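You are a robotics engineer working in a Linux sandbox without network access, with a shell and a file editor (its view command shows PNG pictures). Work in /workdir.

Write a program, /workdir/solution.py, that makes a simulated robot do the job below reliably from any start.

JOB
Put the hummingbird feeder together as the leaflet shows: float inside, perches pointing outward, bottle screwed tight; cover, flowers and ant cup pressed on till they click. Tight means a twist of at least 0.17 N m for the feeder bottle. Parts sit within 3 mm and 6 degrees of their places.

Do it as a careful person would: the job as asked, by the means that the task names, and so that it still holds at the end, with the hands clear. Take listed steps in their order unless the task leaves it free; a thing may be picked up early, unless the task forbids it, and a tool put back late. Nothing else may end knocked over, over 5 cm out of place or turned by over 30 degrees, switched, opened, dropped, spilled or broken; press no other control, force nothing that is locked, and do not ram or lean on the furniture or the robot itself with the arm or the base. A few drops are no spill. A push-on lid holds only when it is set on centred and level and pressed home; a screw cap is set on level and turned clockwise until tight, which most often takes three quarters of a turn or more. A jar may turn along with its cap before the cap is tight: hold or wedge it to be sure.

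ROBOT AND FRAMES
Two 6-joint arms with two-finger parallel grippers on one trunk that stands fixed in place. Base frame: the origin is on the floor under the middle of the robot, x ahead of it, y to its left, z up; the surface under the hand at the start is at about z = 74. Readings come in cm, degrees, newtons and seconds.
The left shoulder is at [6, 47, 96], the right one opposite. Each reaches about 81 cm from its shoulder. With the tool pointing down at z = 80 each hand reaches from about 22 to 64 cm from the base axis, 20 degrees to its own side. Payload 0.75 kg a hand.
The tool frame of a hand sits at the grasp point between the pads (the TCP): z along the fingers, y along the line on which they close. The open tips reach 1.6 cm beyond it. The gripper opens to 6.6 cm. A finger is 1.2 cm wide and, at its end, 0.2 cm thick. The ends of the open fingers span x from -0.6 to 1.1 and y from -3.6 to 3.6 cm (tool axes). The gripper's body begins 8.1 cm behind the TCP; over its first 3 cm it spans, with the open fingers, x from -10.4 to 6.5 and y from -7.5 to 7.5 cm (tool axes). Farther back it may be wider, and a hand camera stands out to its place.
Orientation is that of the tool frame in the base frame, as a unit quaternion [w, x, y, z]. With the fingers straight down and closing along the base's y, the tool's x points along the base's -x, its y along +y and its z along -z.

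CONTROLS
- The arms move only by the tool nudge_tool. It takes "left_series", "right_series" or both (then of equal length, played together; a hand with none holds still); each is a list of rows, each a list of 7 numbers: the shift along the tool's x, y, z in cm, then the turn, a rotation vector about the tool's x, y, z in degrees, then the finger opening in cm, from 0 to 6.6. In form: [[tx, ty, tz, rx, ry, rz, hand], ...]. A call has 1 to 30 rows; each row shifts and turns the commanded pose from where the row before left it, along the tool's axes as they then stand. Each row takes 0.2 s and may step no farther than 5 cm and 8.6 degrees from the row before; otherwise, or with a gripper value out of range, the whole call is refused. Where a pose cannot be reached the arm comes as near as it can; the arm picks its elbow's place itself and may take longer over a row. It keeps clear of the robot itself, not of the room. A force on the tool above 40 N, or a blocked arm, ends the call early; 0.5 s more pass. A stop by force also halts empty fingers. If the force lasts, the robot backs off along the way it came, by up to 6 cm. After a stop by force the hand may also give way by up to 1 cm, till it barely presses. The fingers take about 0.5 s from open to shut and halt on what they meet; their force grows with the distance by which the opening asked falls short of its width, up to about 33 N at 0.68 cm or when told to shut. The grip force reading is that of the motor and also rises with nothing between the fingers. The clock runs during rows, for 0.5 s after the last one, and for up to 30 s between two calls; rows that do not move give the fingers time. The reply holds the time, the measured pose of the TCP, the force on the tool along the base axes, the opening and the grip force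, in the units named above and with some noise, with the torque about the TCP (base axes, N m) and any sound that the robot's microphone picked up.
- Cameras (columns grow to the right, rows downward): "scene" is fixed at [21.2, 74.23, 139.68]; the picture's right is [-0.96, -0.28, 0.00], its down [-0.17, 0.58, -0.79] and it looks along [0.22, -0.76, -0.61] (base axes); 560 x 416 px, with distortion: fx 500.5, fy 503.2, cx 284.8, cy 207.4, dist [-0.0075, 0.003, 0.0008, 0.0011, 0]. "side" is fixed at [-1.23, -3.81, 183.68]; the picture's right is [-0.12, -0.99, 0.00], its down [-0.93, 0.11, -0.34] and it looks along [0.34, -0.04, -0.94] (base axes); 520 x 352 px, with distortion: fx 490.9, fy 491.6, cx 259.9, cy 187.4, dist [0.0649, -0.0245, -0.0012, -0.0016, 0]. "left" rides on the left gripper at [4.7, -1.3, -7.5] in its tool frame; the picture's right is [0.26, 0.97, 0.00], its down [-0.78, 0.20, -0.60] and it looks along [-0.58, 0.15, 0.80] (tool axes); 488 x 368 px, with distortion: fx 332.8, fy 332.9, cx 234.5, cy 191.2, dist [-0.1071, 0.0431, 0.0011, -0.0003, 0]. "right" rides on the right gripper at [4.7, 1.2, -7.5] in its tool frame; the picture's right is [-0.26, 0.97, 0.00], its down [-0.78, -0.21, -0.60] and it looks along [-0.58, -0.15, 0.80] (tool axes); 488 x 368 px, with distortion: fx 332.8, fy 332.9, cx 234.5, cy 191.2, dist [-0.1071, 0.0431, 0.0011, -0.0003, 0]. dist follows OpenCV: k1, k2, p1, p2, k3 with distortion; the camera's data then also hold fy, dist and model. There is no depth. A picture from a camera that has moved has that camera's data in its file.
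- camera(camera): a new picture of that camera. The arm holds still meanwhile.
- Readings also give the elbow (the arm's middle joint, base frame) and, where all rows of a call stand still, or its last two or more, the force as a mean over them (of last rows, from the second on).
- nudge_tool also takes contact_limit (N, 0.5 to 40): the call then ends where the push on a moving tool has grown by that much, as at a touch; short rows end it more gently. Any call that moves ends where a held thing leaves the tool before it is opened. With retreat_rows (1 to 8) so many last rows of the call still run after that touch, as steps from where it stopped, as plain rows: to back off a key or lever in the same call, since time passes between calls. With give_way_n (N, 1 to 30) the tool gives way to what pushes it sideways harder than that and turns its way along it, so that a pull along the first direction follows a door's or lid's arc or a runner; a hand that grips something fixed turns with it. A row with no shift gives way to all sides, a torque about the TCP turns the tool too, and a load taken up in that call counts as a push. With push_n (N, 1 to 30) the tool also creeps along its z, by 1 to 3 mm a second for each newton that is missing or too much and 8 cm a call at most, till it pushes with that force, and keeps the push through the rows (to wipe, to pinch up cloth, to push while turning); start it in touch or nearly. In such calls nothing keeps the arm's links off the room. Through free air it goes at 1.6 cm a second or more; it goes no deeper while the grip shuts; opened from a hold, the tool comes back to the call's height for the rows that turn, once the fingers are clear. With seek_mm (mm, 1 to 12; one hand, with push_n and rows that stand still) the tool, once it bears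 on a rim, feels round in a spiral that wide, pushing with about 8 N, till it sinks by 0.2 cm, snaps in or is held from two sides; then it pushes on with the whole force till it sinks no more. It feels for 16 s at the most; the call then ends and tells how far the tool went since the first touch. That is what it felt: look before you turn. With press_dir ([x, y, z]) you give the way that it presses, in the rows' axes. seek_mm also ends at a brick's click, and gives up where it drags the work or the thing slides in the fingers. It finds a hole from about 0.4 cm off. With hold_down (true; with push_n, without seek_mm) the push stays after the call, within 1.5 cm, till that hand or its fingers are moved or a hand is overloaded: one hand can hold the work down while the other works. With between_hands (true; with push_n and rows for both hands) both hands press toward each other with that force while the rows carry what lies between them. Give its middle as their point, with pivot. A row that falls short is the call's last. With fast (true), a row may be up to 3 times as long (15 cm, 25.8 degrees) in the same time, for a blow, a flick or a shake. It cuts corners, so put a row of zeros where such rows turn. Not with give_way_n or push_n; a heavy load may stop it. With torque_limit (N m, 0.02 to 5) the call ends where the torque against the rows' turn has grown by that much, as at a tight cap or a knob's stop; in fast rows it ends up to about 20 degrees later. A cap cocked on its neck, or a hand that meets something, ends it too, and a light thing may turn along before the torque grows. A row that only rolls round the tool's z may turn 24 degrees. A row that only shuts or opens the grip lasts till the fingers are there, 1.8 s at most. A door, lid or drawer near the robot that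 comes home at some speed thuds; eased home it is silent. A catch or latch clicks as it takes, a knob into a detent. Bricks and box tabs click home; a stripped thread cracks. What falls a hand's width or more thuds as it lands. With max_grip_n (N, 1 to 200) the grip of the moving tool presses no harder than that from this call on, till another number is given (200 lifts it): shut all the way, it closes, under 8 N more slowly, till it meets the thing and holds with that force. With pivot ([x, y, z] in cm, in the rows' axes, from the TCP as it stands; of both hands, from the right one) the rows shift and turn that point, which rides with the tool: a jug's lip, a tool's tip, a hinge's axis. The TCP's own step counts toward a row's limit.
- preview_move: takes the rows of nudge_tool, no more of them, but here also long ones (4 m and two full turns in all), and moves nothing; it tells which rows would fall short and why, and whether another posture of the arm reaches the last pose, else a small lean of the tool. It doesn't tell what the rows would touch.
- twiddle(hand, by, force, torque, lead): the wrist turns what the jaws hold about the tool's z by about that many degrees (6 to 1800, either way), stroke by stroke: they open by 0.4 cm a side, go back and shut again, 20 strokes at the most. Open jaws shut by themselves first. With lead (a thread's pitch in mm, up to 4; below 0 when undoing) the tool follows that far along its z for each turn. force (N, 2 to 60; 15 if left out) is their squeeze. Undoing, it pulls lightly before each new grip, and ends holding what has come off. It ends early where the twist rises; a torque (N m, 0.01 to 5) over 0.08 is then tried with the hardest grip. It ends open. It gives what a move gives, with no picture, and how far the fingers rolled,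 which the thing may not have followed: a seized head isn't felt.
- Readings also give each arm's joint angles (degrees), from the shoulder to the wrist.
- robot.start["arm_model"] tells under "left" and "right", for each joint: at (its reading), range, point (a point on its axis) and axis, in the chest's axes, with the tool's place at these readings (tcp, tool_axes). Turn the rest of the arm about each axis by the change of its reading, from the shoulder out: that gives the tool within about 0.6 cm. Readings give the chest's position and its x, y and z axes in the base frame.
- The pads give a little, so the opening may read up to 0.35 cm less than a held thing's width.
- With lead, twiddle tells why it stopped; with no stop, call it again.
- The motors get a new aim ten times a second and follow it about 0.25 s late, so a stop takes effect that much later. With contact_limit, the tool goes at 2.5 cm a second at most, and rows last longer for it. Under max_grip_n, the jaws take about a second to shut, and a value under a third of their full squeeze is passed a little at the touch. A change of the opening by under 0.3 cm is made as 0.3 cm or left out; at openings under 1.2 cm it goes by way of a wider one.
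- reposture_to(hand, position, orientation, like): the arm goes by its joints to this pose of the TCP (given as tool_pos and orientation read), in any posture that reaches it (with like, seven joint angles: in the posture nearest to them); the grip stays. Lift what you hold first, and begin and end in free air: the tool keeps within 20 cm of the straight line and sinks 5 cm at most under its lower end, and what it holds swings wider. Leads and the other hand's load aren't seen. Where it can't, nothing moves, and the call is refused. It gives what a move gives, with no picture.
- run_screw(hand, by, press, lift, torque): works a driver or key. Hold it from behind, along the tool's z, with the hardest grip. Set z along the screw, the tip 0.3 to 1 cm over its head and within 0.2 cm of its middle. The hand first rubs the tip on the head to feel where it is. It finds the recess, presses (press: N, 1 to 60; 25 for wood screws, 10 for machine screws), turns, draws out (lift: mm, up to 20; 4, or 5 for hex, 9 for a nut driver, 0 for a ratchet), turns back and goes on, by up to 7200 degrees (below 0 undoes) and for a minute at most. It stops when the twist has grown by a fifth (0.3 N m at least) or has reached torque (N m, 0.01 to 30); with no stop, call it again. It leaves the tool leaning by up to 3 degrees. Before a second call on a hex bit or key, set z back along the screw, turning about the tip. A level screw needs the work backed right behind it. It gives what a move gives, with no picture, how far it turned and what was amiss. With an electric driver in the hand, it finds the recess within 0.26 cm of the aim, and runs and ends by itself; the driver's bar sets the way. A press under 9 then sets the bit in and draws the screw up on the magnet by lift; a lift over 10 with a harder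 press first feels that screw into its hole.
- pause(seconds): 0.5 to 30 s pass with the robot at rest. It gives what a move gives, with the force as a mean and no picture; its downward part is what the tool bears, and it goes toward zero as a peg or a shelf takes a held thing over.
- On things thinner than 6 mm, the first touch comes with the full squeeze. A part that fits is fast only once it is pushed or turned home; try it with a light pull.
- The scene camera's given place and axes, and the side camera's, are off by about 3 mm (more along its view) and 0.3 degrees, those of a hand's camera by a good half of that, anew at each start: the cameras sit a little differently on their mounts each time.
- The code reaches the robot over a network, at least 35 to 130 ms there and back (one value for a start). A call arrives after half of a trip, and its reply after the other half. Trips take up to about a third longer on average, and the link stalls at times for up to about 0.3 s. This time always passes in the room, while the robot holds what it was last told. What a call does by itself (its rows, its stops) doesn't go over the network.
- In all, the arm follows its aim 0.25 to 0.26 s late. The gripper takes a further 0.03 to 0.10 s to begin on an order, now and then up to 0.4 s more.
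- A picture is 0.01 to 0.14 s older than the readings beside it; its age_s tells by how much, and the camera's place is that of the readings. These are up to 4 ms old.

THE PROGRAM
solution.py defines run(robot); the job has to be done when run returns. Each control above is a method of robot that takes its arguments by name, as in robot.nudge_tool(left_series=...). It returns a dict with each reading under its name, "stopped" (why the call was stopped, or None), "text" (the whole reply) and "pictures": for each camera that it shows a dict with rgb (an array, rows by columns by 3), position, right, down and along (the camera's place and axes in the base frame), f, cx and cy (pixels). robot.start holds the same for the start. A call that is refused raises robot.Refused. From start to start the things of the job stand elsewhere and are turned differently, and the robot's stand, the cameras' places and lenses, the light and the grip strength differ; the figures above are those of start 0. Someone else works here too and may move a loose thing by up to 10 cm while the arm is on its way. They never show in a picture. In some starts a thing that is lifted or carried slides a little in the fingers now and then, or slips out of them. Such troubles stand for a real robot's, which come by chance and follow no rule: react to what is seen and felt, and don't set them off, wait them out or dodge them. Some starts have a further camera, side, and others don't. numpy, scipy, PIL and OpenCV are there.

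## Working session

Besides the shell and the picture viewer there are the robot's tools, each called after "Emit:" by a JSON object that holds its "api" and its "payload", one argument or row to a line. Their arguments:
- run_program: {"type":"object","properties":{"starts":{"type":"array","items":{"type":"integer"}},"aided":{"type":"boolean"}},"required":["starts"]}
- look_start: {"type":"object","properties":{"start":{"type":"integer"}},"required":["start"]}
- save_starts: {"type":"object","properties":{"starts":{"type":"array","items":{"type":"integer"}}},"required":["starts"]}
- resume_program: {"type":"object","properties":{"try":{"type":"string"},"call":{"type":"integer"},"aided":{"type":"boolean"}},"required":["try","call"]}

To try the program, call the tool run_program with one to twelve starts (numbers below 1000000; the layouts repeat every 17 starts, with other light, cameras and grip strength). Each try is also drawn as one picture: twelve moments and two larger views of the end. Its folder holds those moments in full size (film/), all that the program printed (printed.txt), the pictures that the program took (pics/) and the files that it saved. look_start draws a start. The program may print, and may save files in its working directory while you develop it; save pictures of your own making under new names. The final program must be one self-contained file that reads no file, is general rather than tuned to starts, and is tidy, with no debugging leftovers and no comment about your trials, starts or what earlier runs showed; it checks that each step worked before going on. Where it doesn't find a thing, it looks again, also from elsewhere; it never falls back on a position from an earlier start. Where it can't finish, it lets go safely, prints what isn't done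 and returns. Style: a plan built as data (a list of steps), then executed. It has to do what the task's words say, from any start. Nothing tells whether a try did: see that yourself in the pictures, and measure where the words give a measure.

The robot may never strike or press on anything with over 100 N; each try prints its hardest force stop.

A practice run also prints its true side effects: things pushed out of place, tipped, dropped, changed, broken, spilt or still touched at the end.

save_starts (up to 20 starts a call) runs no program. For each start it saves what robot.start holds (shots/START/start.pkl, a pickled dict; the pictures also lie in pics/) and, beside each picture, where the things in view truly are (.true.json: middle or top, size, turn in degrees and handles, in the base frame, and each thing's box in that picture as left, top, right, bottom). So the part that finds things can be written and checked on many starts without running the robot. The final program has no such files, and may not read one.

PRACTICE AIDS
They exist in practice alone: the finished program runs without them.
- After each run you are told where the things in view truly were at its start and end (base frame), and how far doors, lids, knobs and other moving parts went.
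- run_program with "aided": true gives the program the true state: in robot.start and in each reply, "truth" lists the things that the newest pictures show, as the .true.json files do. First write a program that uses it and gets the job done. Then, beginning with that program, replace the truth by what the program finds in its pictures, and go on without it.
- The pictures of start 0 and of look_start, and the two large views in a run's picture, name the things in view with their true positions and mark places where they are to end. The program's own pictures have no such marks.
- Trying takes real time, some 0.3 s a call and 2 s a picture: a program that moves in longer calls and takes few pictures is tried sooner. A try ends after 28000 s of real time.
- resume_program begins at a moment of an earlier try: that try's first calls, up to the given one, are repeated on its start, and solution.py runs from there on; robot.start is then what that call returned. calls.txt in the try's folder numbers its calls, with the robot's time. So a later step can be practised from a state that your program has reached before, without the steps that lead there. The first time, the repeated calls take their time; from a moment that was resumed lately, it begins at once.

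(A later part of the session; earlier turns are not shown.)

```bash
cd /workdir; cat src/30_vision.py src/35_recognition.py src/40_calibration.py
```

```text
# ---------------------------------------------------------------- pictures

CONTRAST = {'red': (1, -0.6, -0.4), 'pink': (1, -0.6, -0.4), 'green': (-0.8, 0.7, -0.2), 'yellow': (0.5, 0.5, -1),
            'tan': (1, 0, -1), 'white': (1 / 3, 1 / 3, 1 / 3), 'dark': (-1 / 3, -1 / 3, -1 / 3)}
RESTING = np.array([1.5, 1.5, 0.03, 0.2, 0.2, 15])
KNOWN = np.array([1.5, 1.5, 0.08, 1, 1, 15])
LOOSE = np.array([1.5, 1.5, 1.5, 8, 8, 15])
LEVEL = np.array([0.4, 0.4, 0.08, 0.15, 0.15, 2])
SEATED = np.array([0.06, 0.06, 0.06, 1, 1, 2])
HELD = np.array([0.15, 0.1, 0.1, 1.5, 3, 3])


def has_colour(pixels, colour):
    red, green, blue = np.moveaxis(pixels, -1, 0)
    level = np.maximum(np.maximum(red, green), blue) + 12
    warm, cool = (red - green) / level, (green - blue) / level
    if colour == 'red':
        return (warm > 0.3) & (cool < 0.15)
    if colour == 'pink':
        return (warm > 0.06) & (cool < 0.06) | (level > 250)
    if colour == 'green':
        return (cool - warm > 0.2) & (warm < -0.08) & (cool > 0.03)
    if colour == 'yellow':
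        return (warm > 0) & (warm < 0.42) & (cool > 0.36)
    if colour == 'tan':
        return (warm > 0) & (warm + cool > 0.2) & (cool > 0.1) & (cool < 0.42)
    return (np.abs(warm) < 0.13) & (np.abs(cool) < 0.13) & (np.abs(warm + cool) < 0.22)


def sample(image, spots):
    spots = spots.astype(np.float32)
    return cv2.remap(image, spots[..., 0], spots[..., 1], cv2.INTER_LINEAR, borderMode=cv2.BORDER_REPLICATE)


def project(lens, points):
    """Pixels of points given in the camera's frame."""
    return points[..., :2] / np.maximum(points[..., 2:], 0.5) * lens[[0, 1], [0, 1]] + lens[:2, 2]


def silhouette(lens, size, pose, solids):
    """The pixels covered by solids that have this pose in the camera's frame."""
    mask = np.zeros(size[::-1], np.uint8)
    for solid in solids:
        corners = np.clip(project(lens, apply(pose, solid)), -4000, 4000)
        cv2.fillConvexPoly(mask, cv2.convexHull(np.int32(np.round(corners * 16))), 1, shift=4)
    return mask


def grown(mask, pixels):
    return cv2.dilate(mask, cv2.getStructuringElement(cv2.MORPH_ELLIPSE, (2 * pixels + 1,) * 2))


def finger_mask(arm, gap):
    fingers = [np.vstack([finger(gap, side, z) for z in (PAD[2], -4.5, -6.2)]) for side in (-1, 1)]
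    bumps = [box((0, 2.6), side * (gap / 2 + np.array([0, 2.2])), (-6.2, -4.4)) for side in (-1, 1)]
    return grown(silhouette(arm.lens, arm.picture_size, inv(arm.eye), fingers + bumps), 5)


class View:
    """A picture of a hand camera, freed of distortion and colour cast."""

    def __init__(self, arm, data):
        self.arm, self.lens, self.size = arm, arm.lens, arm.picture_size
        camera = pose_from([data['right'], data['down'], data['along']], data['position'])
        self.q = arm.angles(camera @ inv(arm.mount))
        maps = cv2.initUndistortRectifyMap(self.lens, np.array(data['dist'], float), None, self.lens,
                                           tuple(map(int, self.size)), cv2.CV_32FC1)
        self.image = cv2.remap(cv2.GaussianBlur(data['rgb'] / arm.cast, (0, 0), 0.6), *maps, cv2.INTER_LINEAR)
        self.masks, self.blocked = {}, finger_mask(arm, arm.gap)
        self.blocked[:3] = self.blocked[-3:] = self.blocked[:, :3] = self.blocked[:, -3:] = 1

    @property
    def camera(self):
        return self.arm.tool(self.q) @ self.arm.eye

    def pixels(self, points):
        return project(self.lens, apply(inv(self.camera), points))

    def on_level(self, pixels, height):
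        """Where the rays through these pixels meet a level plane."""
        camera = self.camera
        rays = np.concatenate([pixels, np.ones_like(pixels[..., :1])], -1) @ inv(self.lens).T @ camera[:3, :3].T
        return origin(camera) + rays * ((height - camera[2, 3]) / np.minimum(rays[..., 2], -1e-3))[..., None]

    def coloured(self, colour):
        """The pixels of a colour; white is grey that is clearly brighter than the table round it."""
        if colour not in self.masks:
            mask = has_colour(self.image, colour)
            if colour == 'white':
                light = self.image.mean(2)
                table = np.where(mask & (self.blocked == 0), light, np.nan)[::4, ::4]
                table = np.uint8(np.nan_to_num(table, nan=np.nanmedian(np.r_[table.ravel(), 60])).clip(0, 255))
                span = int(np.clip(1.1 * self.lens[0, 0] / (self.camera[2, 3] - TABLE), 8, 60))
                mask &= light > 1.25 * cv2.resize(cv2.medianBlur(table, 2 * span + 1), light.shape[::-1])
            self.masks[colour] = cv2.morphologyEx(np.uint8(mask), cv2.MORPH_OPEN, np.ones((3, 3), np.uint8))
        return self.masks[colour]

    def covered(self, pose, solids):
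        return silhouette(self.lens, self.size, inv(self.camera) @ pose, solids)

    def hiding(self, things, margin=3):
        """The pixels taken up by the fingers and these things."""
        mask = np.zeros_like(self.blocked)
        for thing in things:
            mask |= self.covered(thing.pose, thing.kind.bulk.solids)
        return grown(mask, margin) | self.blocked

    def outline(self, pose, solids):
        """Points along the outline of the solids, in the camera's frame, with their outward normals in the picture."""
        pose, points, normals = inv(self.camera) @ pose, [], []
        for solid in solids:
            corners = apply(pose, solid)
            pixels = project(self.lens, corners)
            order = cv2.convexHull(pixels.astype(np.float32), returnPoints=False).ravel()
            order = np.r_[order, order[0]]
            sides = np.diff(pixels[order], axis=0)
            lengths = np.r_[0, np.cumsum(norm(sides))]
            marks = np.arange(1, lengths[-1], max(2.5, lengths[-1] / 400))
            points.append(np.transpose([np.interp(marks, lengths, values) for values in corners[order].T]))
            normals.append(unit(sides[:, ::-1] * [1, -1])[np.searchsorted(lengths, marks) - 1])
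        points, normals = np.vstack(points), np.vstack(normals)
        if not len(points):
            return points, normals
        beyond = (project(self.lens, points) + 2 * normals)[:, None]
        keep = sample(silhouette(self.lens, self.size, pose, solids), beyond)[:, 0] == 0
        return points[keep], normals[keep]

    def edges(self, pixels, normals, colour, reach):
        """How far outward from each pixel the colour ends, and whether such an edge is there."""
        steps = np.arange(-reach - 3, reach + 3.1, 0.5)
        strip = sample(self.image, pixels[:, None] + normals[:, None] * steps[:, None])
        level = strip @ np.float32(CONTRAST[colour])
        drop = level[:, 4:-8] - level[:, 8:-4]
        if colour == 'dark':
            drop *= level[:, 2:-10] > 0.65 * level[:, 10:-2]
        elif colour != 'white':
            inside = has_colour(strip, colour)
            drop *= (inside[:, 2:-10] | inside[:, 4:-8]) & ~(inside[:, 10:-2] & inside[:, 12:])
        steps = steps[6:-6]
        best = np.clip((drop * np.exp(-0.5 * (steps / reach) ** 2)).argmax(1), 1, len(steps) - 2)
        rows = np.arange(len(best))
        before, at, after = (np.abs(level[rows, best + k + 5] - level[rows, best + k + 7]) for k in (-1, 0, 1))
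        fine = np.clip(0.5 * (before - after) / np.minimum(before - 2 * at + after, -1e-6), -1.5, 1.5)
        return steps[best] + 0.5 * fine, drop[rows, best] > 3

    def misfit(self, kind, pose, hidden, reach):
        """The picture's edges against a model: how they move with its pose, their offsets and which were found."""
        camera, result = self.camera, [np.zeros((0, 8))]
        for colour, solids in ((kind.colour, kind.solids), *kind.patches.items()):
            points, normals = self.outline(pose, solids)
            if not len(points) or colour == 'dark' and axis_of(pose) @ unit(origin(camera) - origin(pose)) < 0.3:
                continue
            pixels = project(self.lens, points)
            offsets, found = self.edges(pixels, normals, colour, reach)
            free = sample(hidden, np.stack([pixels, pixels + normals * (offsets * found)[:, None]], 1)).max(1) == 0
            slope = np.c_[normals, -(normals * points[:, :2]).sum(1) / points[:, 2]] * self.lens[0, 0] / points[:, 2:]
            slope = slope @ camera[:3, :3].T
            lever = np.radians(np.cross(apply(camera, points) - origin(pose), slope))
            result.append(np.c_[slope, lever, offsets, found][free])
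        return np.vstack(result)


@dataclass
class Match:
    """A fitted pose, how firmly the edges fix it, and the share and number of edge points that agree."""
    pose: np.ndarray
    firmness: np.ndarray
    share: float
    points: int
    score: float = 0.0


def fit(sights, kind, pose, spread, reaches=(8, 5, 3, 2, 2), axes=np.eye(3)):
    """Fits a model to the edges in (view, hidden pixels) pairs; `spread` tells how far it may stray."""
    start, both = pose, np.kron(np.eye(2), axes)
    prior = both @ np.diag(1 / np.square(spread)) @ both.T
    for reach in reaches:
        rows = np.vstack([view.misfit(kind, pose, hidden, reach) for view, hidden in sights])
        slopes, offsets, found, step = rows[:, :6], rows[:, 6], rows[:, 7], np.zeros(6)
        for _ in range(4):
            weights = found / (1 + ((offsets - slopes @ step) / max(reach / 3, 0.6)) ** 2) / max(reach / 3, 1) ** 2
            firmness = (slopes.T * weights) @ slopes
            step = np.linalg.solve(firmness + prior, (slopes.T * weights) @ offsets - prior @ twist_to(start, pose))
        pose = twisted(pose, step)
    agree = int((found * (np.abs(offsets - slopes @ step) < 1.2)).sum())
    return Match(pose, firmness, agree / max(len(rows), 1), agree)


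def remove_cast(arm, views):
    """Balances a camera's colours so that the table in front of the robot is grey."""
    spots = grid(np.arange(32, 48), np.arange(-40, 50), [TABLE])[:, None]
    pixels = np.vstack([sample(view.image, view.pixels(spots))[sample(view.blocked, view.pixels(spots)) == 0]
                        for view in views]) + 1
    cast = np.median(pixels / pixels.mean(1, keepdims=True), axis=0)
    arm.cast = arm.cast * cast
    for view in views:
        view.image /= cast
# ---------------------------------------------------------------- recognition

ANY_TURN = shift(np.zeros((900, 3)))
ANY_TURN[:, :3, :3] = Rotation.random(900, random_state=1).as_matrix()


def filled(mask):
    contours, _ = cv2.findContours(mask, cv2.RETR_EXTERNAL, cv2.CHAIN_APPROX_SIMPLE)
    return cv2.drawContours(mask.copy(), contours, -1, 1, cv2.FILLED)


def blobs(view, colour, hidden):
    """Connected patches of a colour, as masks."""
    mask = view.coloured(colour) & (1 - hidden)
    count, labels = cv2.connectedComponents(grown(mask, 4 if colour == 'green' else 1))
    areas = np.bincount(labels[mask > 0], minlength=count)
    return [filled(mask & (labels == label)) for label in np.flatnonzero(areas > 40)]


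def middle(mask):
    moments = cv2.moments(mask)
    return np.array([moments['m10'], moments['m01']]) / max(moments['m00'], 1e-9)


def overlap(a, b, hidden):
    return np.count_nonzero(a & b & (1 - hidden)) / max(np.count_nonzero((a | b) & (1 - hidden)), 1)


def on_table(kind, poses):
    """The poses raised or lowered till the part touches the table."""
    return shift(np.multiply.outer(TABLE - apply(poses, kind.bulk.points)[..., 2].min(-1), Z)) @ poses


def levelled(pose):
    """The pose turned the shortest way till its axis is upright."""
    return aligned(pose, axis_of(pose), Z)


def spun_like(kind, pose, before):
    """Of the poses that look the same, the one most like an earlier one; a round part lies with its y level."""
    spins = pose @ about_z(kind.symmetry or 720)
    if not kind.symmetry and abs(pose[2, 2]) < 0.8:
        return spins[spins[:, 2, 0].argmin()]
    return spins[norm(twist_to(spins, before)[:, 3:]).argmin()]


def resting_turns(kind):
    """The ways in which a part can lie on the table, in steps of yaw."""
    turns = []
    for rest in kind.rests:
        level = abs(rest[2, 2]) > 0.99
        span = 360 if not level else 360 / kind.symmetry if kind.symmetry and kind is not COVER else 1
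        turns.append(turn(Z, np.arange(0, span, 15)) @ rest)
    return np.concatenate(turns)


def guesses(view, kind, blob, hidden, turns):
    """The few poses on the table, out of these turns, whose silhouettes lie best over the blob."""
    centre, eye = middle(blob), inv(view.camera)
    turns = on_table(kind, turns)
    centres = apply(turns, kind.looks.centre)[:, 0]
    distance = norm(view.on_level(centre, centres[0, 2]) - origin(view.camera))
    zoom = 24 * distance / (kind.looks.radius * view.lens[0, 0])
    window = np.c_[zoom * np.eye(2), 40 - zoom * centre]
    lens, size = window @ view.lens, np.array([80, 80])
    blob = cv2.warpAffine(blob, window, (80, 80))
    hidden = cv2.warpAffine(hidden, window, (80, 80), borderValue=1)
    aims = np.tile(centre, (len(turns), 1))
    for _ in range(3):
        poses = shift(view.on_level(aims, centres[:, 2]) - centres) @ turns
        shapes = [silhouette(lens, size, eye @ pose, kind.solids) & (1 - hidden) for pose in poses]
        aims += [(middle(blob) - middle(shape)) / zoom * shape.any() for shape in shapes]
    scores = np.array([overlap(shape, blob, hidden) for shape in shapes])
    return [poses[index] for index in np.argsort(-scores)[:3 + len(turns) // 150]
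            if scores[index] > max(0.3, scores.max() - 0.12)]


def spun_to_holes(view, kind, pose):
    """The pose turned about its axis so that the part's holes lie on dark spots."""
    poses = pose @ turn(Z, np.arange(-45, 45))
    spots = view.pixels(apply(poses, np.mean(kind.patches['dark'], axis=1)))
    brightness = sample(view.image, spots).sum(-1)
    brightness = np.minimum(brightness / (np.median(brightness, axis=0) + 1), 1.1)
    return poses[np.where(sample(view.blocked, spots) == 0, brightness, 1).sum(1).argmin()]


def in_sight(view, kind, pose, hidden):
    """The share of a part's outline that is not hidden."""
    points, _ = view.outline(pose, kind.solids)
    return np.mean(sample(hidden, project(view.lens, points)[:, None]) == 0) if len(points) else 0.0


def refine(sights, kind, pose, spread):
    """Fits a part from a rough pose, and scores the result from 0 to 1 by its edges and its colour."""
    view = sights[-1][0]
    reach = int(np.clip(0.2 * kind.looks.radius * view.lens[0, 0] / norm(origin(pose) - origin(view.camera)), 3, 18))
    match = fit(sights, kind, pose, spread, (reach, reach // 2 + 1, reach // 3 + 2, 3, 2))
    if kind is COVER:
        match = fit(sights, kind, spun_to_holes(view, kind, match.pose), spread, (3, 2))
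    shapes = [view.covered(match.pose, kind.solids) for view, _ in sights]
    colours = [filled(view.coloured(kind.colour) & grown(shape, reach)) for (view, _), shape in zip(sights, shapes)]
    match.score = (match.share + overlap(np.vstack(shapes), np.vstack(colours), np.vstack([s[1] for s in sights]))) / 2
    match.score -= 0.03 * (match.pose[2, 2] < 0.5 and kind is not BOTTLE)
    return match


def best_of(matches):
    return max(matches, key=lambda match: match.score, default=Match(None, None, 0, 0))


def candidates(view, kind, hidden, allowed):
    """The blobs that are of the size of this kind of part and lie where `allowed` says."""
    found = []
    for blob in blobs(view, kind.colour, hidden):
        spot = view.on_level(middle(blob), TABLE + kind.looks.centre[2])
        size = np.sqrt(blob.sum() / np.pi) * norm(spot - origin(view.camera)) / view.lens[0, 0] / kind.looks.radius
        if 0.15 < size < 1.35 and allowed(spot):
            found.append(blob)
    return found


def recognise(sights, kind, blob, spread=RESTING, turns=None):
    """The best match of a part to a blob of the last of the sights."""
    view, hidden = sights[-1]
    poses = guesses(view, kind, blob, hidden, resting_turns(kind) if turns is None else turns)
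    return best_of(refine(sights, kind, pose, spread) for pose in poses)


# ---------------------------------------------------------------- the table seen from above

CELL = 0.4
MAP = grid(np.arange(12, 92, CELL), np.arange(-84, 84, CELL), [TABLE]).reshape(200, 420, 3)


def from_above(views, height, measure):
    """The mean of a measure of the pictures, laid out on a level plane over the table."""
    total = count = 0
    for view in views:
        pixels = view.pixels(MAP + height * Z)
        seen = sample(view.blocked, pixels) == 0
        total, count = total + seen * measure(sample(view.image, pixels)), count + seen
    return np.float32(total / np.maximum(count, 1))


def step_along(image, axis):
    return np.roll(image, -2, axis) - np.roll(image, 2, axis)


def find_table(views):
    """The lowest and the highest x and y of the table top, which is greyer than all round it."""
    def warmth(image):
        return (image[..., 0] - image[..., 2]) / (image.max(2) + 12)

    xs, ys = MAP[:, 0, 0], MAP[0, :, 1]
    tint = from_above(views, 0, warmth)
    ahead = np.clip(step_along(tint, 0), -0.1, 0.1)[:, np.abs(ys) < 60].mean(1)
    aside = np.median(np.clip(step_along(tint, 1), -0.3, 0.3)[(xs > 30) & (xs < 66)], 0)
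    near = np.where((xs > 16) & (xs < 42), ahead, 0)
    far, right, left = ahead * ((xs > 58) & (xs < 90)), aside * (np.abs(ys + 58) < 24), aside * (np.abs(ys - 58) < 24)
    return (np.array([xs[near.argmin()] if near.min() < -0.05 else 18, ys[right.argmin()] if right.min() < -0.05 else -80]),
            np.array([xs[far.argmax()] if far.max() > 0.02 else 90, ys[left.argmax()] if left.max() > 0.05 else 80]))


def find_leaflet(views, wall):
    """The leaflet's board, found by the step to white along its lower edge."""
    steps = from_above(views, 0.2, lambda image: np.clip(step_along(np.log(image.min(2) + 10), 0), -0.2, 0.5))
    steps[(MAP[..., 0] < 42) | (MAP[..., 0] > wall - 5)] = 0
    best, along = (-np.inf,), np.arange(-62, 63)
    for yaw in range(-24, 25):
        line = np.zeros((61, 125), np.float32)
        cells = np.int32(np.round(np.outer(along, turn(Z, yaw)[:2, 1]))) + [30, 62]
        line[cells[:, 0], cells[:, 1]] = np.where(np.abs(along) * CELL < 21, 1, -1)
        score = cv2.filter2D(steps, -1, line, borderType=cv2.BORDER_CONSTANT)
        best = max(best, (score.max(), yaw, score.argmax()))
    foot = shift(MAP.reshape(-1, 3)[best[2]]) @ turn(Z, best[1])
    return fixture('leaflet', (-0.3, 2), (-21.7, 21.7), (0, 31), foot @ turn(Y, 29.7))


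def find_blocks(views, parts, allowed):
    """The wooden blocks on the table, on which parts may lie."""
    tan = np.uint8(from_above(views, 1.7, lambda image: has_colour(image, 'tan')) > 0.55)
    tan = cv2.morphologyEx(cv2.morphologyEx(tan, cv2.MORPH_OPEN, np.ones((3, 3))), cv2.MORPH_CLOSE, np.ones((7, 7)))
    blocks = []
    for contour in cv2.findContours(tan, cv2.RETR_EXTERNAL, cv2.CHAIN_APPROX_SIMPLE)[0]:
        centre, size, yaw = cv2.minAreaRect(np.float32(MAP[contour[:, 0, 1], contour[:, 0, 0], :2]))
        if min(size) > 2.5 and 5 < max(size) < 25 and allowed(np.array([*centre, TABLE])):
            pose = shift([*centre, TABLE]) @ turn(Z, yaw + 90 * (size[1] > size[0]))
            sights = [(view, view.hiding(parts)) for view in views if in_sight(view, BLOCKS[2], pose, view.blocked) > 0.2]
            tries = [(kind, pose @ shift(along * X)) for kind in BLOCKS[:2] for along in (-1.5, 0, 1.5)]
            if max(size) < 12:
                tries = [(BLOCKS[2], shift(ahead * X) @ pose @ turn(Z, yaw)) for ahead in (0, 2.5) for yaw in (0, 30, 60)]
            fits = [(kind, refine(sights, kind, start, RESTING)) for kind, start in tries if sights]
            kind, match = max(fits, key=lambda entry: entry[1].score, default=(None, best_of([])))
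            if match.score > 0.45:
                blocks.append(Thing(kind, match.pose))
    return blocks
# ---------------------------------------------------------------- calibration

class Calibration:
    """Finds the arms' errors from sightings of things that rest level on the table.

    A stay is a thing's pose for as long as nothing moves it; all its sightings must agree.
    """
    LEVEL = np.diag(1 / np.array([50, 50, 0.03, 0.15, 0.15, 500]))
    NOISE = np.diag(np.square([0.02, 0.02, 0.03, 0.1, 0.1, 0.1]))

    def __init__(self, arms):
        self.arms, self.stays, self.sightings = arms, [], []

    def begin_stay(self, pose):
        self.stays.append(pose)

    def add(self, view, match):
        axes = np.kron(np.eye(2), view.camera[:3, :3])
        scatter = axes.T @ np.linalg.inv(match.firmness + 1e-3 * np.eye(6)) @ axes + self.NOISE
        weight = np.linalg.inv(np.linalg.cholesky(scatter))
        self.sightings.append((view.arm, view.q, inv(view.camera) @ match.pose, weight, len(self.stays) - 1))
        for _ in range(4):
            self.improve()

    def improve(self):
        """One Gauss-Newton step on the errors of both arms and on all stays."""
        size = 30 + 6 * len(self.stays)
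        normal, pull = np.zeros((size, size)), np.zeros(size)

        def demand(columns, slopes, misses):
            normal[np.ix_(columns, columns)] += slopes.T @ slopes
            pull[columns] -= slopes.T @ misses

        for index, arm in enumerate(self.arms):
            demand(15 * index + np.arange(15), np.diag(1 / CALIBRATION_SPREAD), arm.error / CALIBRATION_SPREAD)
        for index, stay in enumerate(self.stays):
            misses = np.r_[0, 0, stay[2, 3] - TABLE, np.degrees(np.cross(Z, axis_of(stay)))]
            demand(30 + 6 * index + np.arange(6), self.LEVEL, self.LEVEL @ misses)
        for arm, q, seen, weight, index in self.sightings:
            camera = arm.tool(q) @ arm.eye
            weight = weight @ np.kron(np.eye(2), camera[:3, :3].T)
            misses = weight @ twist_to(self.stays[index], camera @ seen)
            slopes = weight @ np.c_[arm.error_effects(q, origin(camera @ seen)), -np.eye(6)]
            trust = 1 / np.sqrt(np.hypot(1, norm(misses) / 5))
            demand(np.r_[15 * self.arms.index(arm) + np.arange(15), 30 + 6 * index + np.arange(6)],
                   trust * slopes, trust * misses)
        step = np.linalg.solve(normal, pull)
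        for index, arm in enumerate(self.arms):
            arm.error = arm.error + step[15 * index:15 * index + 15]
        self.stays = [twisted(stay, twist) for stay, twist in zip(self.stays, step[30:].reshape(-1, 6))]
```

```bash
cd /workdir; cat src/50_room.py src/60_scene.py
```

```text
# ---------------------------------------------------------------- the room and moving through it

class Room:
    """Everything the hands can run into, and safe ways between those things."""

    def __init__(self, robot):
        self.arms = [Arm(robot, 'left'), Arm(robot, 'right')]
        self.things = []
        self.furniture = [fixture('table', (-50, 150), (-150, 150), (0, TABLE)),
                          fixture('platform', (-30, 18.5), (-64, 64), (0, 83.6))]
        self.random = np.random.default_rng(0)

    def load(self, arm):
        return [thing for thing in self.things if thing.is_on(arm)]

    def obstacles(self, *spared):
        return self.furniture + [thing for thing in self.things if not any(thing.is_on(one) for one in spared)]

    def load_points(self, root):
        """Points on a thing, or a hand's load, with all that is fixed to it, in the root's frame."""
        points = [apply(inv(root.pose) @ thing.pose, thing.kind.bulk.points[::1 + len(thing.kind.bulk.points) // 120])
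                  for thing in self.things if thing.is_on(root)]
        return np.vstack([np.zeros((0, 3))] + points)

    @staticmethod
    def room_for(points, obstacles):
        """The least distance from each set of points to the obstacles."""
        return np.min([obstacle.distance(points).min(-1, initial=99) for obstacle in obstacles], 0)

    def clearance(self, arm, postures, gap, obstacles, load=np.zeros((0, 3))):
        """The free room round the arm in each posture; its bulky links count as a little larger."""
        frames = arm.chain(postures + arm.error[:6])
        forearm = np.moveaxis(np.linspace(origin(frames[2]), origin(frames[3]), 8), 0, -2)
        tips = apply(frames[-1], np.vstack([finger_points(round(gap, 1)), load]))
        return np.minimum(self.room_for(tips, obstacles),
                          np.minimum(self.room_for(apply(frames[-1], HAND_BODY), obstacles) - 0.6,
                                     self.room_for(forearm, obstacles) - 5))

    def route(self, arm, goal):
        """Postures that lead to the goal: out of the tight spot, across as low as is safe, and in again."""
        obstacles, load = self.obstacles(arm), self.load_points(arm)
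        ends = np.array([arm.q, goal])
        margin = min(1.3, *self.clearance(arm, ends, arm.gap, obstacles, load) - 0.15)
        tools = arm.tool(ends)
        inward = unit((arm.shoulder - origin(tools)) * [1, 1, 0])

        def free(a, b, margin):
            postures = np.linspace(a, b, int(np.abs(a - b) @ [0.7, 0.7, 0.6, 0.3, 0.3, 0.15]) + 2)
            return all(self.clearance(arm, part, arm.gap, obstacles, load).min() > margin
                       for part in (postures[2::4], postures) if len(part))

        @cache
        def via(end, rise, back):
            height = max(origin(tools)[:, 2].min() + rise - tools[end, 2, 3], 0)
            posture = arm.solve(shift(height * Z + back * inward[end]) @ tools[end]) if height or back else ends[end]
            return posture if not np.isnan(posture).any() and free(ends[end], posture, margin) else None

        if norm(np.diff(origin(tools), axis=0))[0] < 8 and free(*ends, margin):
            return [goal]
        ways = grid((0, 1.5, 3, 5, 8, 12, 17, 23, 30), (0, 3, 8, 16), (0, 3, 8, 16))
        for wanted in (1.3, margin):
            for rise, out, back in ways[np.argsort(ways @ [1, 0.6, 0.6], kind='stable')]:
                first, second = via(0, rise, out), via(1, rise, back)
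                if first is not None and second is not None and free(first, second, wanted):
                    return [first, first, second, second, goal]
        raise Trouble(f'the {arm.hand} arm has no free way')

    def go(self, arm, goal):
        arm.follow(self.route(arm, goal))

    def park(self, arm):
        goal = arm.solve(shift([30, 55 * arm.side, 102]) @ DOWN)
        if norm(arm.q - goal) > 6:
            self.go(arm, goal)

    def use(self, arm):
        """Gets the other arm out of the way."""
        self.park(next(other for other in self.arms if other is not arm))

    def best_view(self, arm, tools, points, cost):
        """The free posture, for one of these poses, that is cheapest and shows most of the points."""
        postures, hidden = arm.solve(tools), finger_mask(arm, arm.gap)
        for thing in self.load(arm):
            hidden |= silhouette(arm.lens, arm.picture_size, inv(arm.pose @ arm.eye) @ thing.pose, thing.kind.bulk.solids)
        hidden[:8] = hidden[-8:] = hidden[:, :8] = hidden[:, -8:] = 1
        cost = cost(postures) + 12 * sample(hidden, project(arm.lens, apply(inv(tools @ arm.eye), points))).mean(1)
        obstacles, load = self.obstacles(arm), self.load_points(arm)
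        for chunk in np.array_split(np.argsort(cost)[:min(np.isfinite(cost).sum(), 600)], 30):
            free = chunk[self.clearance(arm, postures[chunk], arm.gap, obstacles, load) > 1.5]
            if len(free):
                return postures[free[0]]
        raise Trouble(f'the {arm.hand} arm has nowhere to look from')

    def viewpoint(self, arm, points, distances, unlike=(), slant=45):
        """A posture from which the camera sees the points, other than the given postures."""
        count = 4000
        tools = rot(self.random.normal(0, 18, (count, 3)) * [1, 1, 0]) @ turn(Z, self.random.uniform(0, 360, count)) @ DOWN
        spots = np.c_[self.random.uniform(0.15, 0.85, (count, 2)) * arm.picture_size, np.ones(count)]
        rays = unit(np.einsum('nij,nj->ni', (tools @ arm.eye)[:, :3, :3], spots @ inv(arm.lens).T))
        places = points.mean(0) - rays * self.random.uniform(*distances, (count, 1))

        def cost(postures):
            novelty = norm((postures[:, None] - np.reshape(unlike, (-1, 6))) * [1, 1.5, 1.5, 1, 1, 0.5]).min(1, initial=90)
            return np.maximum(angle_between(rays, -Z) - slant, 0) / 5 + norm(postures - arm.q) / 120 - novelty / 25

        return self.best_view(arm, shift(places - origin(tools @ arm.eye)) @ tools, points, cost)

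    def side_step(self, arm, pose, points):
        """A posture close to this pose of the tool, and hardly turned from it, from which the camera sees the points."""
        steps = self.random.normal(0, 1, (3000, 6)) * [4, 4, 4, 4, 4, 4] * self.random.uniform(0.2, 2, (3000, 1))
        return self.best_view(arm, twisted(pose, steps), points, lambda postures: norm(postures - arm.solve(pose)) / 7)

    def photograph(self, arm):
        return View(arm, arm.robot.camera(camera=arm.hand)['pictures'][arm.hand])
# ---------------------------------------------------------------- knowing where things are

FEEDER_MARKS = lathe((8.5, 1), (6, 2.6), sides=12)


def marks_of(thing):
    """A few points spread over a thing."""
    points = thing.kind.looks.points
    return apply(thing.pose, points[::1 + len(points) // 40])


class Scene(Room):
    """The room together with the ways of finding things in it and of keeping track of them."""

    def __init__(self, robot):
        super().__init__(robot)
        self.table = np.array([[18, -80], [90, 80]])
        self.leaflet = fixture('leaflet', (0, 1), (-1, 1), (0, 1), shift([200, 0, 0]))
        self.feeder = None

    def all_of(self, kind):
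        return [thing for thing in self.things if thing.kind is kind]

    def on_table_top(self, spot):
        behind = apply(inv(self.leaflet.pose), spot)[0]
        return (spot[:2] > self.table[0]).all() and (spot[:2] < self.table[1]).all() and (behind[0] < 0 or abs(behind[1]) > 21)

    def sight(self, view, thing):
        """A view with the pixels that tell nothing about this thing: what is before it or of its colour."""
        eye = origin(view.camera)

        def hides(other):
            if other is thing or other.kind in BLOCKS:
                return False
            if other.kind.colour == thing.kind.colour or (other.kind.colour, thing.kind.colour) == ('red', 'pink'):
                return True
            if thing.is_on(other) or thing.is_on(view.arm):
                return False
            return other.is_on(thing) or norm(other.centre - eye) < norm(thing.centre - eye)

        return view, view.hiding(filter(hides, self.things))

    def spotted(self, kind, views, known, spread=RESTING):
        """Matches of a kind to whatever the known things leave unexplained in the views, the surest first."""
        matches = []
        for view in views:
            hidden = view.hiding([thing for thing in known if thing.kind not in BLOCKS] + [self.leaflet], 5)
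            for blob in candidates(view, kind, hidden, self.on_table_top):
                match = recognise([(view, hidden)], kind, blob, spread)
                if match.score > 0.5:
                    match.score *= min(1, 0.55 + 0.5 * in_sight(view, kind, match.pose, hidden))
                    matches.append(match)
        return sorted(matches, key=lambda match: -match.score)

    def discover(self, kind, views):
        """Adds the parts of a kind that are still missing and that the views show."""
        for match in self.spotted(kind, views, self.things):
            thing = Thing(kind, match.pose)
            apart = all(other.distance(thing.centre[None]) > 0.4 * kind.looks.radius
                        for other in self.things if other.kind not in BLOCKS)
            if match.score > 0.45 and apart and len(self.all_of(kind)) < kind.count:
                self.things.append(thing)

    # the first look round

    def sweep(self, arm, aside):
        """Pictures of an arm's half of the table from above."""
        side, views = arm.side, []
        near = [shift([24, (y + aside) * side, 99]) @ turn(Y, 14) for y in (58, 41, 23, 5)]
        far = [shift([42, (y + aside) * side, 100]) @ turn(Z, -side * yaw) @ turn(Y, -4)
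               for y, yaw in ((8, 8), (25, 0), (41, 0), (58, 0))]
        self.use(arm)
        arm.grip(OPEN)
        for pose in near + far:
            self.go(arm, arm.solve(pose @ DOWN))
            views.append(self.photograph(arm))
        return views

    def calibrate(self):
        """Looks at the base in many postures, which shows how the arms differ from their readings."""
        calibration, base = Calibration(self.arms), self.feeder
        for arm in self.arms[::-1]:
            self.use(arm)
            postures, used = [], 0
            while used < 8 and len(postures) < 13:
                postures.append(self.viewpoint(arm, apply(base.pose, FEEDER_MARKS), (23, 34), postures, slant=50))
                self.go(arm, postures[-1])
                view = self.photograph(arm)
                match = self.search(base, [(view, view.blocked)], LOOSE, LOOSE)
                if match.score > 0.7 and match.points > 100:
                    change = twist_to(base.pose, match.pose)
                    if not calibration.stays or norm(change[[0, 1, 5]] / [1, 1, 6]) > (1 if used > 1 else 5):
                        calibration.begin_stay(match.pose)
                    calibration.add(view, match)
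                    base.pose, used = calibration.stays[-1], used + 1
            if used < 5:
                raise Trouble(f'the {arm.hand} camera does not see the base')

    def survey(self):
        """Calibrates both arms and finds the furniture and all parts."""
        self.things, self.feeder, views = [], None, []
        self.furniture[2:] = [fixture('things', (18, 100), (-100, 100), (0, 88)),
                              fixture('leaflet', (0, 30), (-100, 100), (0, 31), shift([48, 0, TABLE]) @ turn(Y, 29.7))]
        for aside in (0, 8, 4):
            for arm in self.arms:
                views += self.sweep(arm, aside)
                remove_cast(arm, [view for view in views if view.arm is arm])
            if self.feeder is None:
                match = best_of(self.spotted(BASE, views, [], LOOSE))
                if match.score < 0.7:
                    continue
                self.feeder = Thing(BASE, on_table(BASE, levelled(match.pose)))
                self.things.append(self.feeder)
                self.calibrate()
                self.table = np.array(find_table(views))
                self.leaflet = find_leaflet(views, self.table[1, 0])
            for kind in PARTS[1:]:
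                self.discover(kind, views)
            if all(len(self.all_of(kind)) == kind.count for kind in PARTS):
                break
        if self.feeder is None:
            raise Trouble('the base is nowhere to be seen')
        self.things += find_blocks(views, self.things, self.on_table_top)
        self.furniture[2:] = [self.leaflet, fixture('wall', (self.table[1, 0], 200), (-200, 200), (0, 200))]

    # looking again

    def search(self, thing, sights, near, anew):
        """The best match of a thing close to where it was or, failing that, in its neighbourhood."""
        kind, (view, hidden) = thing.kind, sights[-1]
        match = refine(sights, kind, thing.pose, near)
        if match.score < 0.8:
            blobs_near = candidates(view, kind, hidden, lambda spot: norm((spot - thing.centre)[:2]) < 16 and self.on_table_top(spot))
            other = best_of(recognise(sights, kind, blob, anew) for blob in blobs_near)
            if max(match.score, other.score) < 0.75 and len(sights) > 1 and kind in (PERCH, FLOWER):
                odd = best_of(recognise(sights, kind, blob, LOOSE, ANY_TURN) for blob in blobs_near)
                other = odd if odd.score > other.score + 0.05 else other
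            match = other if other.score > match.score + 0.03 else match
        match.pose = spun_like(kind, match.pose, thing.pose)
        return match

    def locate(self, thing, views):
        """Updates a thing's pose from pictures; False if they do not show it."""
        if thing is self.feeder:
            thing.pose = on_table(BASE, levelled(thing.pose))
        match = self.search(thing, [self.sight(view, thing) for view in views], LEVEL if thing is self.feeder else KNOWN, RESTING)
        if match.score < 0.55 or match.points < (50 if thing is self.feeder else 25):
            return False
        thing.pose, thing.lost = match.pose, False
        return True

    def inspect(self, arm, thing):
        """Looks at a thing from near, and if it is gone, round about from higher up."""
        self.use(arm)
        size, postures, views = thing.kind.looks.radius, [], []
        for attempt in range(8):
            points, distances = marks_of(thing), (13 + size, 18 + size)
            if attempt and not views:
                points, distances = thing.centre + lathe((5, 0), (11, 0), sides=12), (27, 36)
            postures.append(self.viewpoint(arm, points, distances, postures, slant=35))
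            self.go(arm, postures[-1])
            views = views[-1:] + [self.photograph(arm)]
            if self.locate(thing, views):
                if len(views) > 1 or thing.kind is not PERCH and distances[0] < 27:
                    return
            else:
                view, hidden = self.sight(views[-1], thing)
                unsure = candidates(view, thing.kind, hidden, lambda spot: norm(spot - thing.centre) < 3)
                views = [view] if unsure or self.locate(thing, [view]) else []
        if thing is not self.feeder:
            self.things.remove(thing)
        raise Trouble(f'the {thing.kind.name} is not where it was')

    def measure_held(self, view, thing):
        """Fits the part between the fingers; False if it is not there."""
        match = fit([self.sight(view, thing)], thing.kind, thing.pose, HELD, (12, 8, 5, 3, 2), view.arm.pose[:3, :3])
        if match.share < 0.4 or match.points < 20:
            return False
        thing.pose = match.pose
        return True

    def sits(self, view, thing):
        """How well a picture shows a part in the place where it has been put, from 0 to 1."""
        sights = [self.sight(view, thing)]
        return refine(sights, thing.kind, thing.pose, SEATED).score if in_sight(view, thing.kind, thing.pose, sights[0][1]) > 0.3 else 0
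```

```bash
cd /workdir; cat src/70_planner.py src/80_skills.py
```

```text
# ---------------------------------------------------------------- choosing arm, grasp and goal

HOVER = 5.0
RELAY_COST = 4.0


@cache
def grasps(kind):
    """All poses of the tool on a part in which the fingers fit round it, and the grip of each."""
    poses, grips = [], []
    for grip in kind.grips:
        frames = np.array([pose_from([np.cross(axis, -Z), axis, -Z], grip.centre) for axis in grip.axes])
        tools = frames[:, None, None] @ turn(Y, np.arange(-180, 180, grip.step))[:, None] @ about_z(2) @ shift(grip.depth * Z - PAD)
        tools = tools.reshape(-1, 4, 4)
        for gap in (grip.width + 0.4, grip.gap):
            hand = np.vstack([finger(gap, side, z) for side in (-1, 1) for z in np.arange(1.6, -6, -0.3)] + [HAND_BODY])
            tools = tools[kind.bulk.distance(apply(tools, hand)).min(1) > 0.02]
        poses += list(tools)
        grips += [grip] * len(tools)
    return np.array(poses), grips


@dataclass
class Move:
    """One carry: an arm takes a thing with a grasp and brings it to a goal, a seat or a spot on the table.

    A part that is let go over the table comes to `rest` in a pose of its own.
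    """
    cost: float
    arm: Arm = None
    thing: Thing = None
    grasp: np.ndarray = None
    grip: Grip = None
    goal: np.ndarray = None
    rest: np.ndarray = None


class Planner(Scene):
    """Weighs up the ways of bringing a part somewhere."""

    @staticmethod
    def strain(arm, tools):
        """How awkward these poses of the tool are: far from upright or near the ends of the joints' travel."""
        tilt = angle_between(axis_of(tools), -Z)
        cost = np.full(tilt.shape, np.inf)
        q = arm.solve(tools[tilt < 62])
        near_end = np.maximum(1 - np.minimum(q - JOINT_LOW, JOINT_HIGH - q) / [10, 12, 25, 40, 15, 25], 0)
        cost[tilt < 62] = np.nan_to_num((tilt[tilt < 62] / 28) ** 2 + 2 * np.square(near_end).sum(-1), nan=np.inf)
        return cost

    def effort(self, arm, tools, grips, lift, obstacles):
        """The cost of having the tool in these poses, with room to come and go and to lift the part."""
        cost = self.strain(arm, tools)
        gaps = np.broadcast_to([grip.gap for grip in grips], cost.shape)
        for gap in np.unique(gaps):
            chosen = np.isfinite(cost) & (gaps == gap)
            _, first, same = np.unique(np.int32(np.round(tools[chosen][:, :3].reshape(-1, 12) * 50 + 0.123)), axis=0,
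                                       return_index=True, return_inverse=True)
            poses, room = tools[chosen][first], np.ones(len(first))
            for way in (poses, poses @ shift(-2 * Z), poses @ shift(-HOVER * Z), shift(lift * Z) @ poses):
                postures = arm.solve(way)
                room[np.isnan(postures[:, 0])] = 0
                for part in np.array_split(np.flatnonzero(room > 0.1), 1 + len(poses) // 200):
                    room[part] = np.minimum(room[part], self.clearance(arm, postures[part], gap, obstacles))
            cost[chosen] += np.where(room > 0.1, 2 * (1 - room) ** 2, np.inf)[same.ravel()]
        return cost

    def fetching(self, arm, thing):
        """The cost of each grasp on a thing where it lies."""
        poses, grips = grasps(thing.kind)
        return self.effort(arm, thing.pose @ poses, grips, 3, self.obstacles(thing, arm)) + [grip.cost for grip in grips]

    def direct(self, thing, goals, lift):
        """The best single carry of a thing to one of the goals."""
        poses, grips = grasps(thing.kind)
        best = Move(np.inf)
        for arm in self.arms:
            fetch = self.fetching(arm, thing)
            usable = np.flatnonzero(fetch < min(best.cost, fetch.min() + 6))
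            if len(usable):
                cost = fetch[usable] + self.effort(arm, goals[:, None] @ poses[usable], [grips[k] for k in usable],
                                                   lift, self.obstacles(thing, arm))
                goal, index = np.unravel_index(cost.argmin(), cost.shape)
                if cost.min() < best.cost:
                    best = Move(cost.min(), arm, thing, poses[usable[index]], grips[usable[index]], goals[goal])
        return best

    def free_spots(self, spared, inset, step=2):
        """Spots on the table top and the free room round each."""
        spots = grid(np.arange(max(self.table[0, 0], 20) + inset, self.table[1, 0] - inset, step),
                     np.arange(self.table[0, 1] + inset, self.table[1, 1] - inset, step), [TABLE])
        spots = spots[[self.on_table_top(spot) for spot in spots]]
        room = np.full(len(spots), 99.0)
        for obstacle in self.obstacles(*spared)[2:]:
            shape = obstacle.kind.bulk
            outline = apply(obstacle.pose, shape.points)
            outline = outline[outline[:, 2] < TABLE + 15, :2] if obstacle.kind.name != 'wall' else outline[:, :2]
            hull = cv2.convexHull(np.float32(outline))
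            room = np.minimum(room, [-cv2.pointPolygonTest(hull, tuple(map(float, spot[:2])), True) for spot in spots])
        return spots, room

    def places_for(self, thing):
        """Free places on the table: the poses in which to let a thing go, those it comes to rest in, and their cost."""
        kind = thing.kind
        spots, room = self.free_spots([thing], 3 + kind.looks.radius)
        crowded = np.maximum(kind.looks.radius + 6 - room, 0) ** 2 / 8 + np.where(room < kind.looks.radius + 1.5, np.inf, 0)
        reach = np.array([stretch(arm, spots, 48) + np.maximum(38 - distance_from(arm, spots), 0) for arm in self.arms])
        chosen = {index for score in (*reach, reach.sum(0)) for index in spread_out(spots, score + crowded, 2, 5)}
        if not chosen:
            raise Trouble(f'there is no room for the {kind.name}')
        places = [(spots[index], crowded[index], yaw, drop) for index in chosen for yaw in about_z(12) for drop in kind.drops]
        let_go, resting = (on_table(kind, np.array([shift(spot) @ yaw @ drop[k] @ shift(-kind.looks.centre)
                                                    for spot, _, yaw, drop in places])) for k in (0, 1))
        return let_go, resting, np.array([crowd + angle_between(drop[0][2, :3], drop[1][2, :3]) / 40 for _, crowd, _, drop in places])

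    def over_table(self, arm, kind, places):
        """The cost of each grasp on a part in each of these free places."""
        poses, grips = grasps(kind)
        hands = np.array([apply(pose, np.vstack([finger_points(grip.gap)[[0, 1, 4, 5, 60, 61, 64, 65]], HAND_BODY]))
                          for pose, grip in zip(poses, grips)])
        levels, same = np.unique(places[:, 2].round(3), axis=0, return_inverse=True)
        lowest = (hands @ levels[:, :3].T + levels[:, 3] - TABLE - np.r_[np.zeros(8), np.full(len(HAND_BODY), 0.6)][:, None]).min(1)
        place, index = np.nonzero(lowest.T[same.ravel()] > 0.15)
        cost = np.full((len(places), len(poses)), np.inf)
        cost[place, index] = self.strain(arm, places[place] @ poses[index])
        return cost

    def relay(self, thing, goals, lift):
        """The best first carry of a series that lays a part down and takes it anew till it can go to a goal."""
        poses, grips = grasps(thing.kind)
        let_go, resting, penalty = self.places_for(thing)
        penalty, extra = penalty + RELAY_COST, np.array([grip.cost for grip in grips])
        seat = [self.effort(arm, goals[:, None] @ poses, grips, lift, self.obstacles(thing, arm)).min(0) + extra for arm in self.arms]
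        put, take = ([self.over_table(arm, thing.kind, places) for arm in self.arms] for places in (let_go, resting))
        onward = np.full(len(let_go), np.inf)
        for _ in range(3):
            held = [np.minimum(seat[k], (put[k] + (onward + penalty)[:, None]).min(0)) for k in range(2)]
            onward = np.min([(take[k] + held[k] + extra).min(1) for k in range(2)], 0)
        best = Move(np.inf)
        for k, arm in enumerate(self.arms):
            cost = self.fetching(arm, thing) + put[k] + (onward + penalty)[:, None]
            order = np.argsort(cost, axis=None)[:min(np.isfinite(cost).sum(), 400)]
            place, index = np.unravel_index(order, cost.shape)
            if len(order):
                total = cost[place, index] - put[k][place, index] + self.effort(
                    arm, let_go[place] @ poses[index], [grips[i] for i in index], 3, self.obstacles(thing, arm))
                if total.min() < best.cost:
                    place, index = place[total.argmin()], index[total.argmin()]
                    best = Move(total.min(), arm, thing, poses[index], grips[index], let_go[place], resting[place])
        return best

    def next_move(self, things, goals, lift):
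        """A good carry for one of the things: straight to a goal if that is easy enough."""
        best = Move(np.inf)
        for plan, good_enough in ((self.direct, 3), (self.relay, 12)):
            for thing in sorted(things, key=lambda thing: norm(thing.centre - self.feeder.centre)):
                best = min(best, plan(thing, goals, lift), key=lambda move: move.cost)
                if best.cost < good_enough:
                    break
            if best.cost < 8:
                break
        if best.arm is None:
            raise Trouble(f'no hand can bring the {things[0].kind.name} to its place')
        return best

    def site_cost(self, spots, parts):
        """How hard it is to bring the parts to a feeder that stands on these spots, and to screw its bottle tight."""
        onto = np.array([stretch(arm, spots, 51) for arm in self.arms])
        cost = 30 * np.min([stretch(arm, spots, 53) for arm in self.arms], 0)
        for part in parts:
            fetch = np.array([stretch(arm, part.centre, 55) for arm in self.arms])
            cost += np.minimum((fetch[:, None] + onto).min(0) - fetch.min(), onto.min(0) + 2 * RELAY_COST)
        return cost

    def better_site(self, parts):
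        """The carry of the feeder to a place that suits the parts better; its cost is net of that gain."""
        feeder = self.feeder
        spots, room = self.free_spots([feeder], 9, step=1)
        cost = self.site_cost(spots, parts) + np.where(room > 9.6, np.maximum(13 - room, 0) ** 2 / 4, np.inf)
        cost += np.maximum(31 - spots[:, 0], 0) ** 2 / 2 - self.site_cost(feeder.centre[None], parts)
        best = Move(np.inf)
        for index in spread_out(spots, cost, 5, 4):
            if cost[index] < min(best.cost, -RELAY_COST):
                move = self.direct(feeder, shift(spots[index]) @ about_z(12), 3)
                move.cost += cost[index]
                best = min(best, move, key=lambda move: move.cost)
        return best


def distance_from(arm, spots):
    return norm((spots - arm.shoulder)[..., :2])


def stretch(arm, spots, easy):
    """A cost that grows as spots lie farther from an arm's shoulder than is easy."""
    return np.maximum(distance_from(arm, spots) - easy, 0) ** 2 / 50


def spread_out(spots, cost, count, apart):
    """The indices of the cheapest few spots that lie well apart."""
    chosen = []
    for index in np.argsort(cost)[:np.isfinite(cost).sum()]:
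        if len(chosen) < count and all(norm(spots[index] - spots[other]) >= apart for other in chosen):
            chosen.append(index)
    return chosen
# ---------------------------------------------------------------- handling parts

class Handler(Planner):
    """Takes parts, carries them, sets them down and pushes them into their seats."""

    def __init__(self, robot):
        super().__init__(robot)
        self.move = None

    def go_to(self, arm, pose):
        posture = arm.solve(pose)
        if np.isnan(posture).any():
            raise Trouble(f'the {arm.hand} arm cannot reach that far')
        self.go(arm, posture)

    def pick(self, move):
        """Takes a thing and lifts it; False if it has turned out to lie otherwise than was thought."""
        arm, thing, planned = move.arm, move.thing, move.thing.pose
        self.use(arm)
        arm.opening = arm.gap = move.grip.gap
        self.go(arm, self.side_step(arm, thing.pose @ move.grasp @ shift(-HOVER * Z), marks_of(thing)))
        views = []
        for distance in (2.5, 0):
            views.append(self.photograph(arm))
            if not self.locate(thing, views) and (distance or not self.locate(thing, views[:1])):
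                self.inspect(arm, thing)
                return False
            change = twist_to(planned, thing.pose)
            if norm(change[:3]) > 1 or norm(change[3:]) > 12:
                return False
            goal = thing.pose @ move.grasp
            if distance:
                self.go_to(arm, goal @ shift(-HOVER * Z))
            arm.slide(goal @ shift(-distance * Z))
        arm.tip = PAD
        arm.settle(goal, 0.15)
        arm.grip(0)
        if not self.holds(move):
            self.let_go(move)
            thing.lost = True
            raise Trouble(f'the fingers missed the {thing.kind.name}')
        self.move = move
        thing.give_to(arm)
        arm.slide(shift(3 * Z) @ arm.pose)
        self.check_held(move)
        return True

    @staticmethod
    def holds(move):
        return max(move.grip.width - 0.5, 0.05) < move.arm.gap < move.grip.width + 0.25

    def check_held(self, move):
        view = self.photograph(move.arm)
        if not self.measure_held(view, move.thing):
            raise Trouble(f'the {move.thing.kind.name} is not between the fingers as it should be')
        return view

    def let_go(self, move, holder=None):
        move.thing.give_to(holder)
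        self.move = None
        move.arm.grip(move.grip.gap)
        move.arm.slide(move.arm.pose @ shift(-HOVER * Z))

    def lay_down(self, move):
        arm, thing = move.arm, move.thing
        self.go_to(arm, shift(3 * Z) @ move.goal @ inv(thing.place))
        self.check_held(move)
        arm.slide(shift(0.1 * Z) @ move.goal @ inv(thing.place))
        self.let_go(move)
        thing.pose, thing.lost = move.goal if move.rest is None else move.rest, True

    def recover(self):
        """Gets the hands empty and clear after a mishap; a part that is still held is laid on the table."""
        move, self.move = self.move, None
        if move is None:
            for arm in self.arms:
                if self.clearance(arm, arm.q[None], arm.gap, self.obstacles(arm))[0] < 1:
                    arm.slide(arm.pose @ shift(-3 * Z))
            return
        arm, thing = move.arm, move.thing
        arm.grip(0)
        if arm.gap < min(0.5 * move.grip.width, move.grip.width - 0.35):
            thing.give_to(None)
            thing.pose, thing.lost = on_table(thing.kind, thing.pose), True
            return
        self.move = move
        arm.slide(shift(2.5 * Z) @ arm.pose)
        let_go, resting, cost = self.places_for(thing)
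        cost = cost + self.effort(arm, let_go @ inv(thing.place), [move.grip], 3, self.obstacles(arm))
        move.goal, move.rest = let_go[cost.argmin()], resting[cost.argmin()]
        self.lay_down(move)

    def line_up(self, move, seat, depth):
        """Holds a part just over the mouth of its seat, by pictures of both; returns the tool's pose at home."""
        arm, thing, feeder = move.arm, move.thing, self.feeder

        def goal(height):
            return feeder.pose @ seat @ shift(height * Z) @ inv(thing.place)

        bottom = thing.kind.bulk.low[2] * Z
        marks = np.vstack([apply(seat, lathe((1.2, depth), sides=12) + bottom), FEEDER_MARKS])
        for _ in range(4):
            self.go(arm, self.side_step(arm, goal(depth + 2), apply(feeder.pose, marks)))
            before = feeder.pose
            if not self.locate(feeder, [self.check_held(move)]):
                self.inspect(arm, feeder)
            elif norm(origin(before) - origin(feeder.pose)) < 1:
                break
        self.go_to(arm, goal(depth + 2))
        arm.slide(goal(depth + 0.6))
        self.locate(feeder, [self.check_held(move)])
        arm.tip = apply(thing.place, bottom)[0]
        return goal(0)

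    @staticmethod
    def sink(arm, home, depth, force):
        """Lowers the held part into its seat, pressing harder where it resists; returns how high it still is."""
        arm.settle(shift((depth + 0.5) * Z) @ home, 0.05)
        height, push, arm.snapped = -arm.miss(home)[2], 0, False
        for _ in range(40):
            inside = height < depth - 0.4
            arm.lean(shift((height - (0.4 if inside and height > 0.6 else 0.22)) * Z) @ home, push)
            progress, height = height + arm.miss(home)[2], -arm.miss(home)[2]
            stuck = progress < 0.06
            if arm.snapped or height < (-0.5 if force else 0.15) or stuck and arm.force[2] > (max(force, 5) if inside else 7):
                break
            push += stuck * (3.5 if arm.force[2] > 5 else 1.5)
            if push > 36:
                break
        arm.lean(arm.pose, 0)
        return height

    def insert(self, move, seat, joint):
        """Puts the held part into its seat and lets go; a miss is tried again a little to one side."""
        arm = move.arm
        for attempt in range(6):
            aside = shift(turn(Z, 137 * attempt)[:3, 0] * 0.05 * max(attempt - 1, 0))
            height = self.sink(arm, aside @ self.line_up(move, seat, joint.depth), joint.depth, joint.force)
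            if arm.snapped if joint.clicks else abs(height) < 0.45:
                self.let_go(move, self.feeder)
                move.thing.place = seat
                return
            arm.slide(shift((joint.depth + 2 - height) * Z) @ arm.pose)
        raise Trouble(f'the {move.thing.kind.name} does not go home')
```

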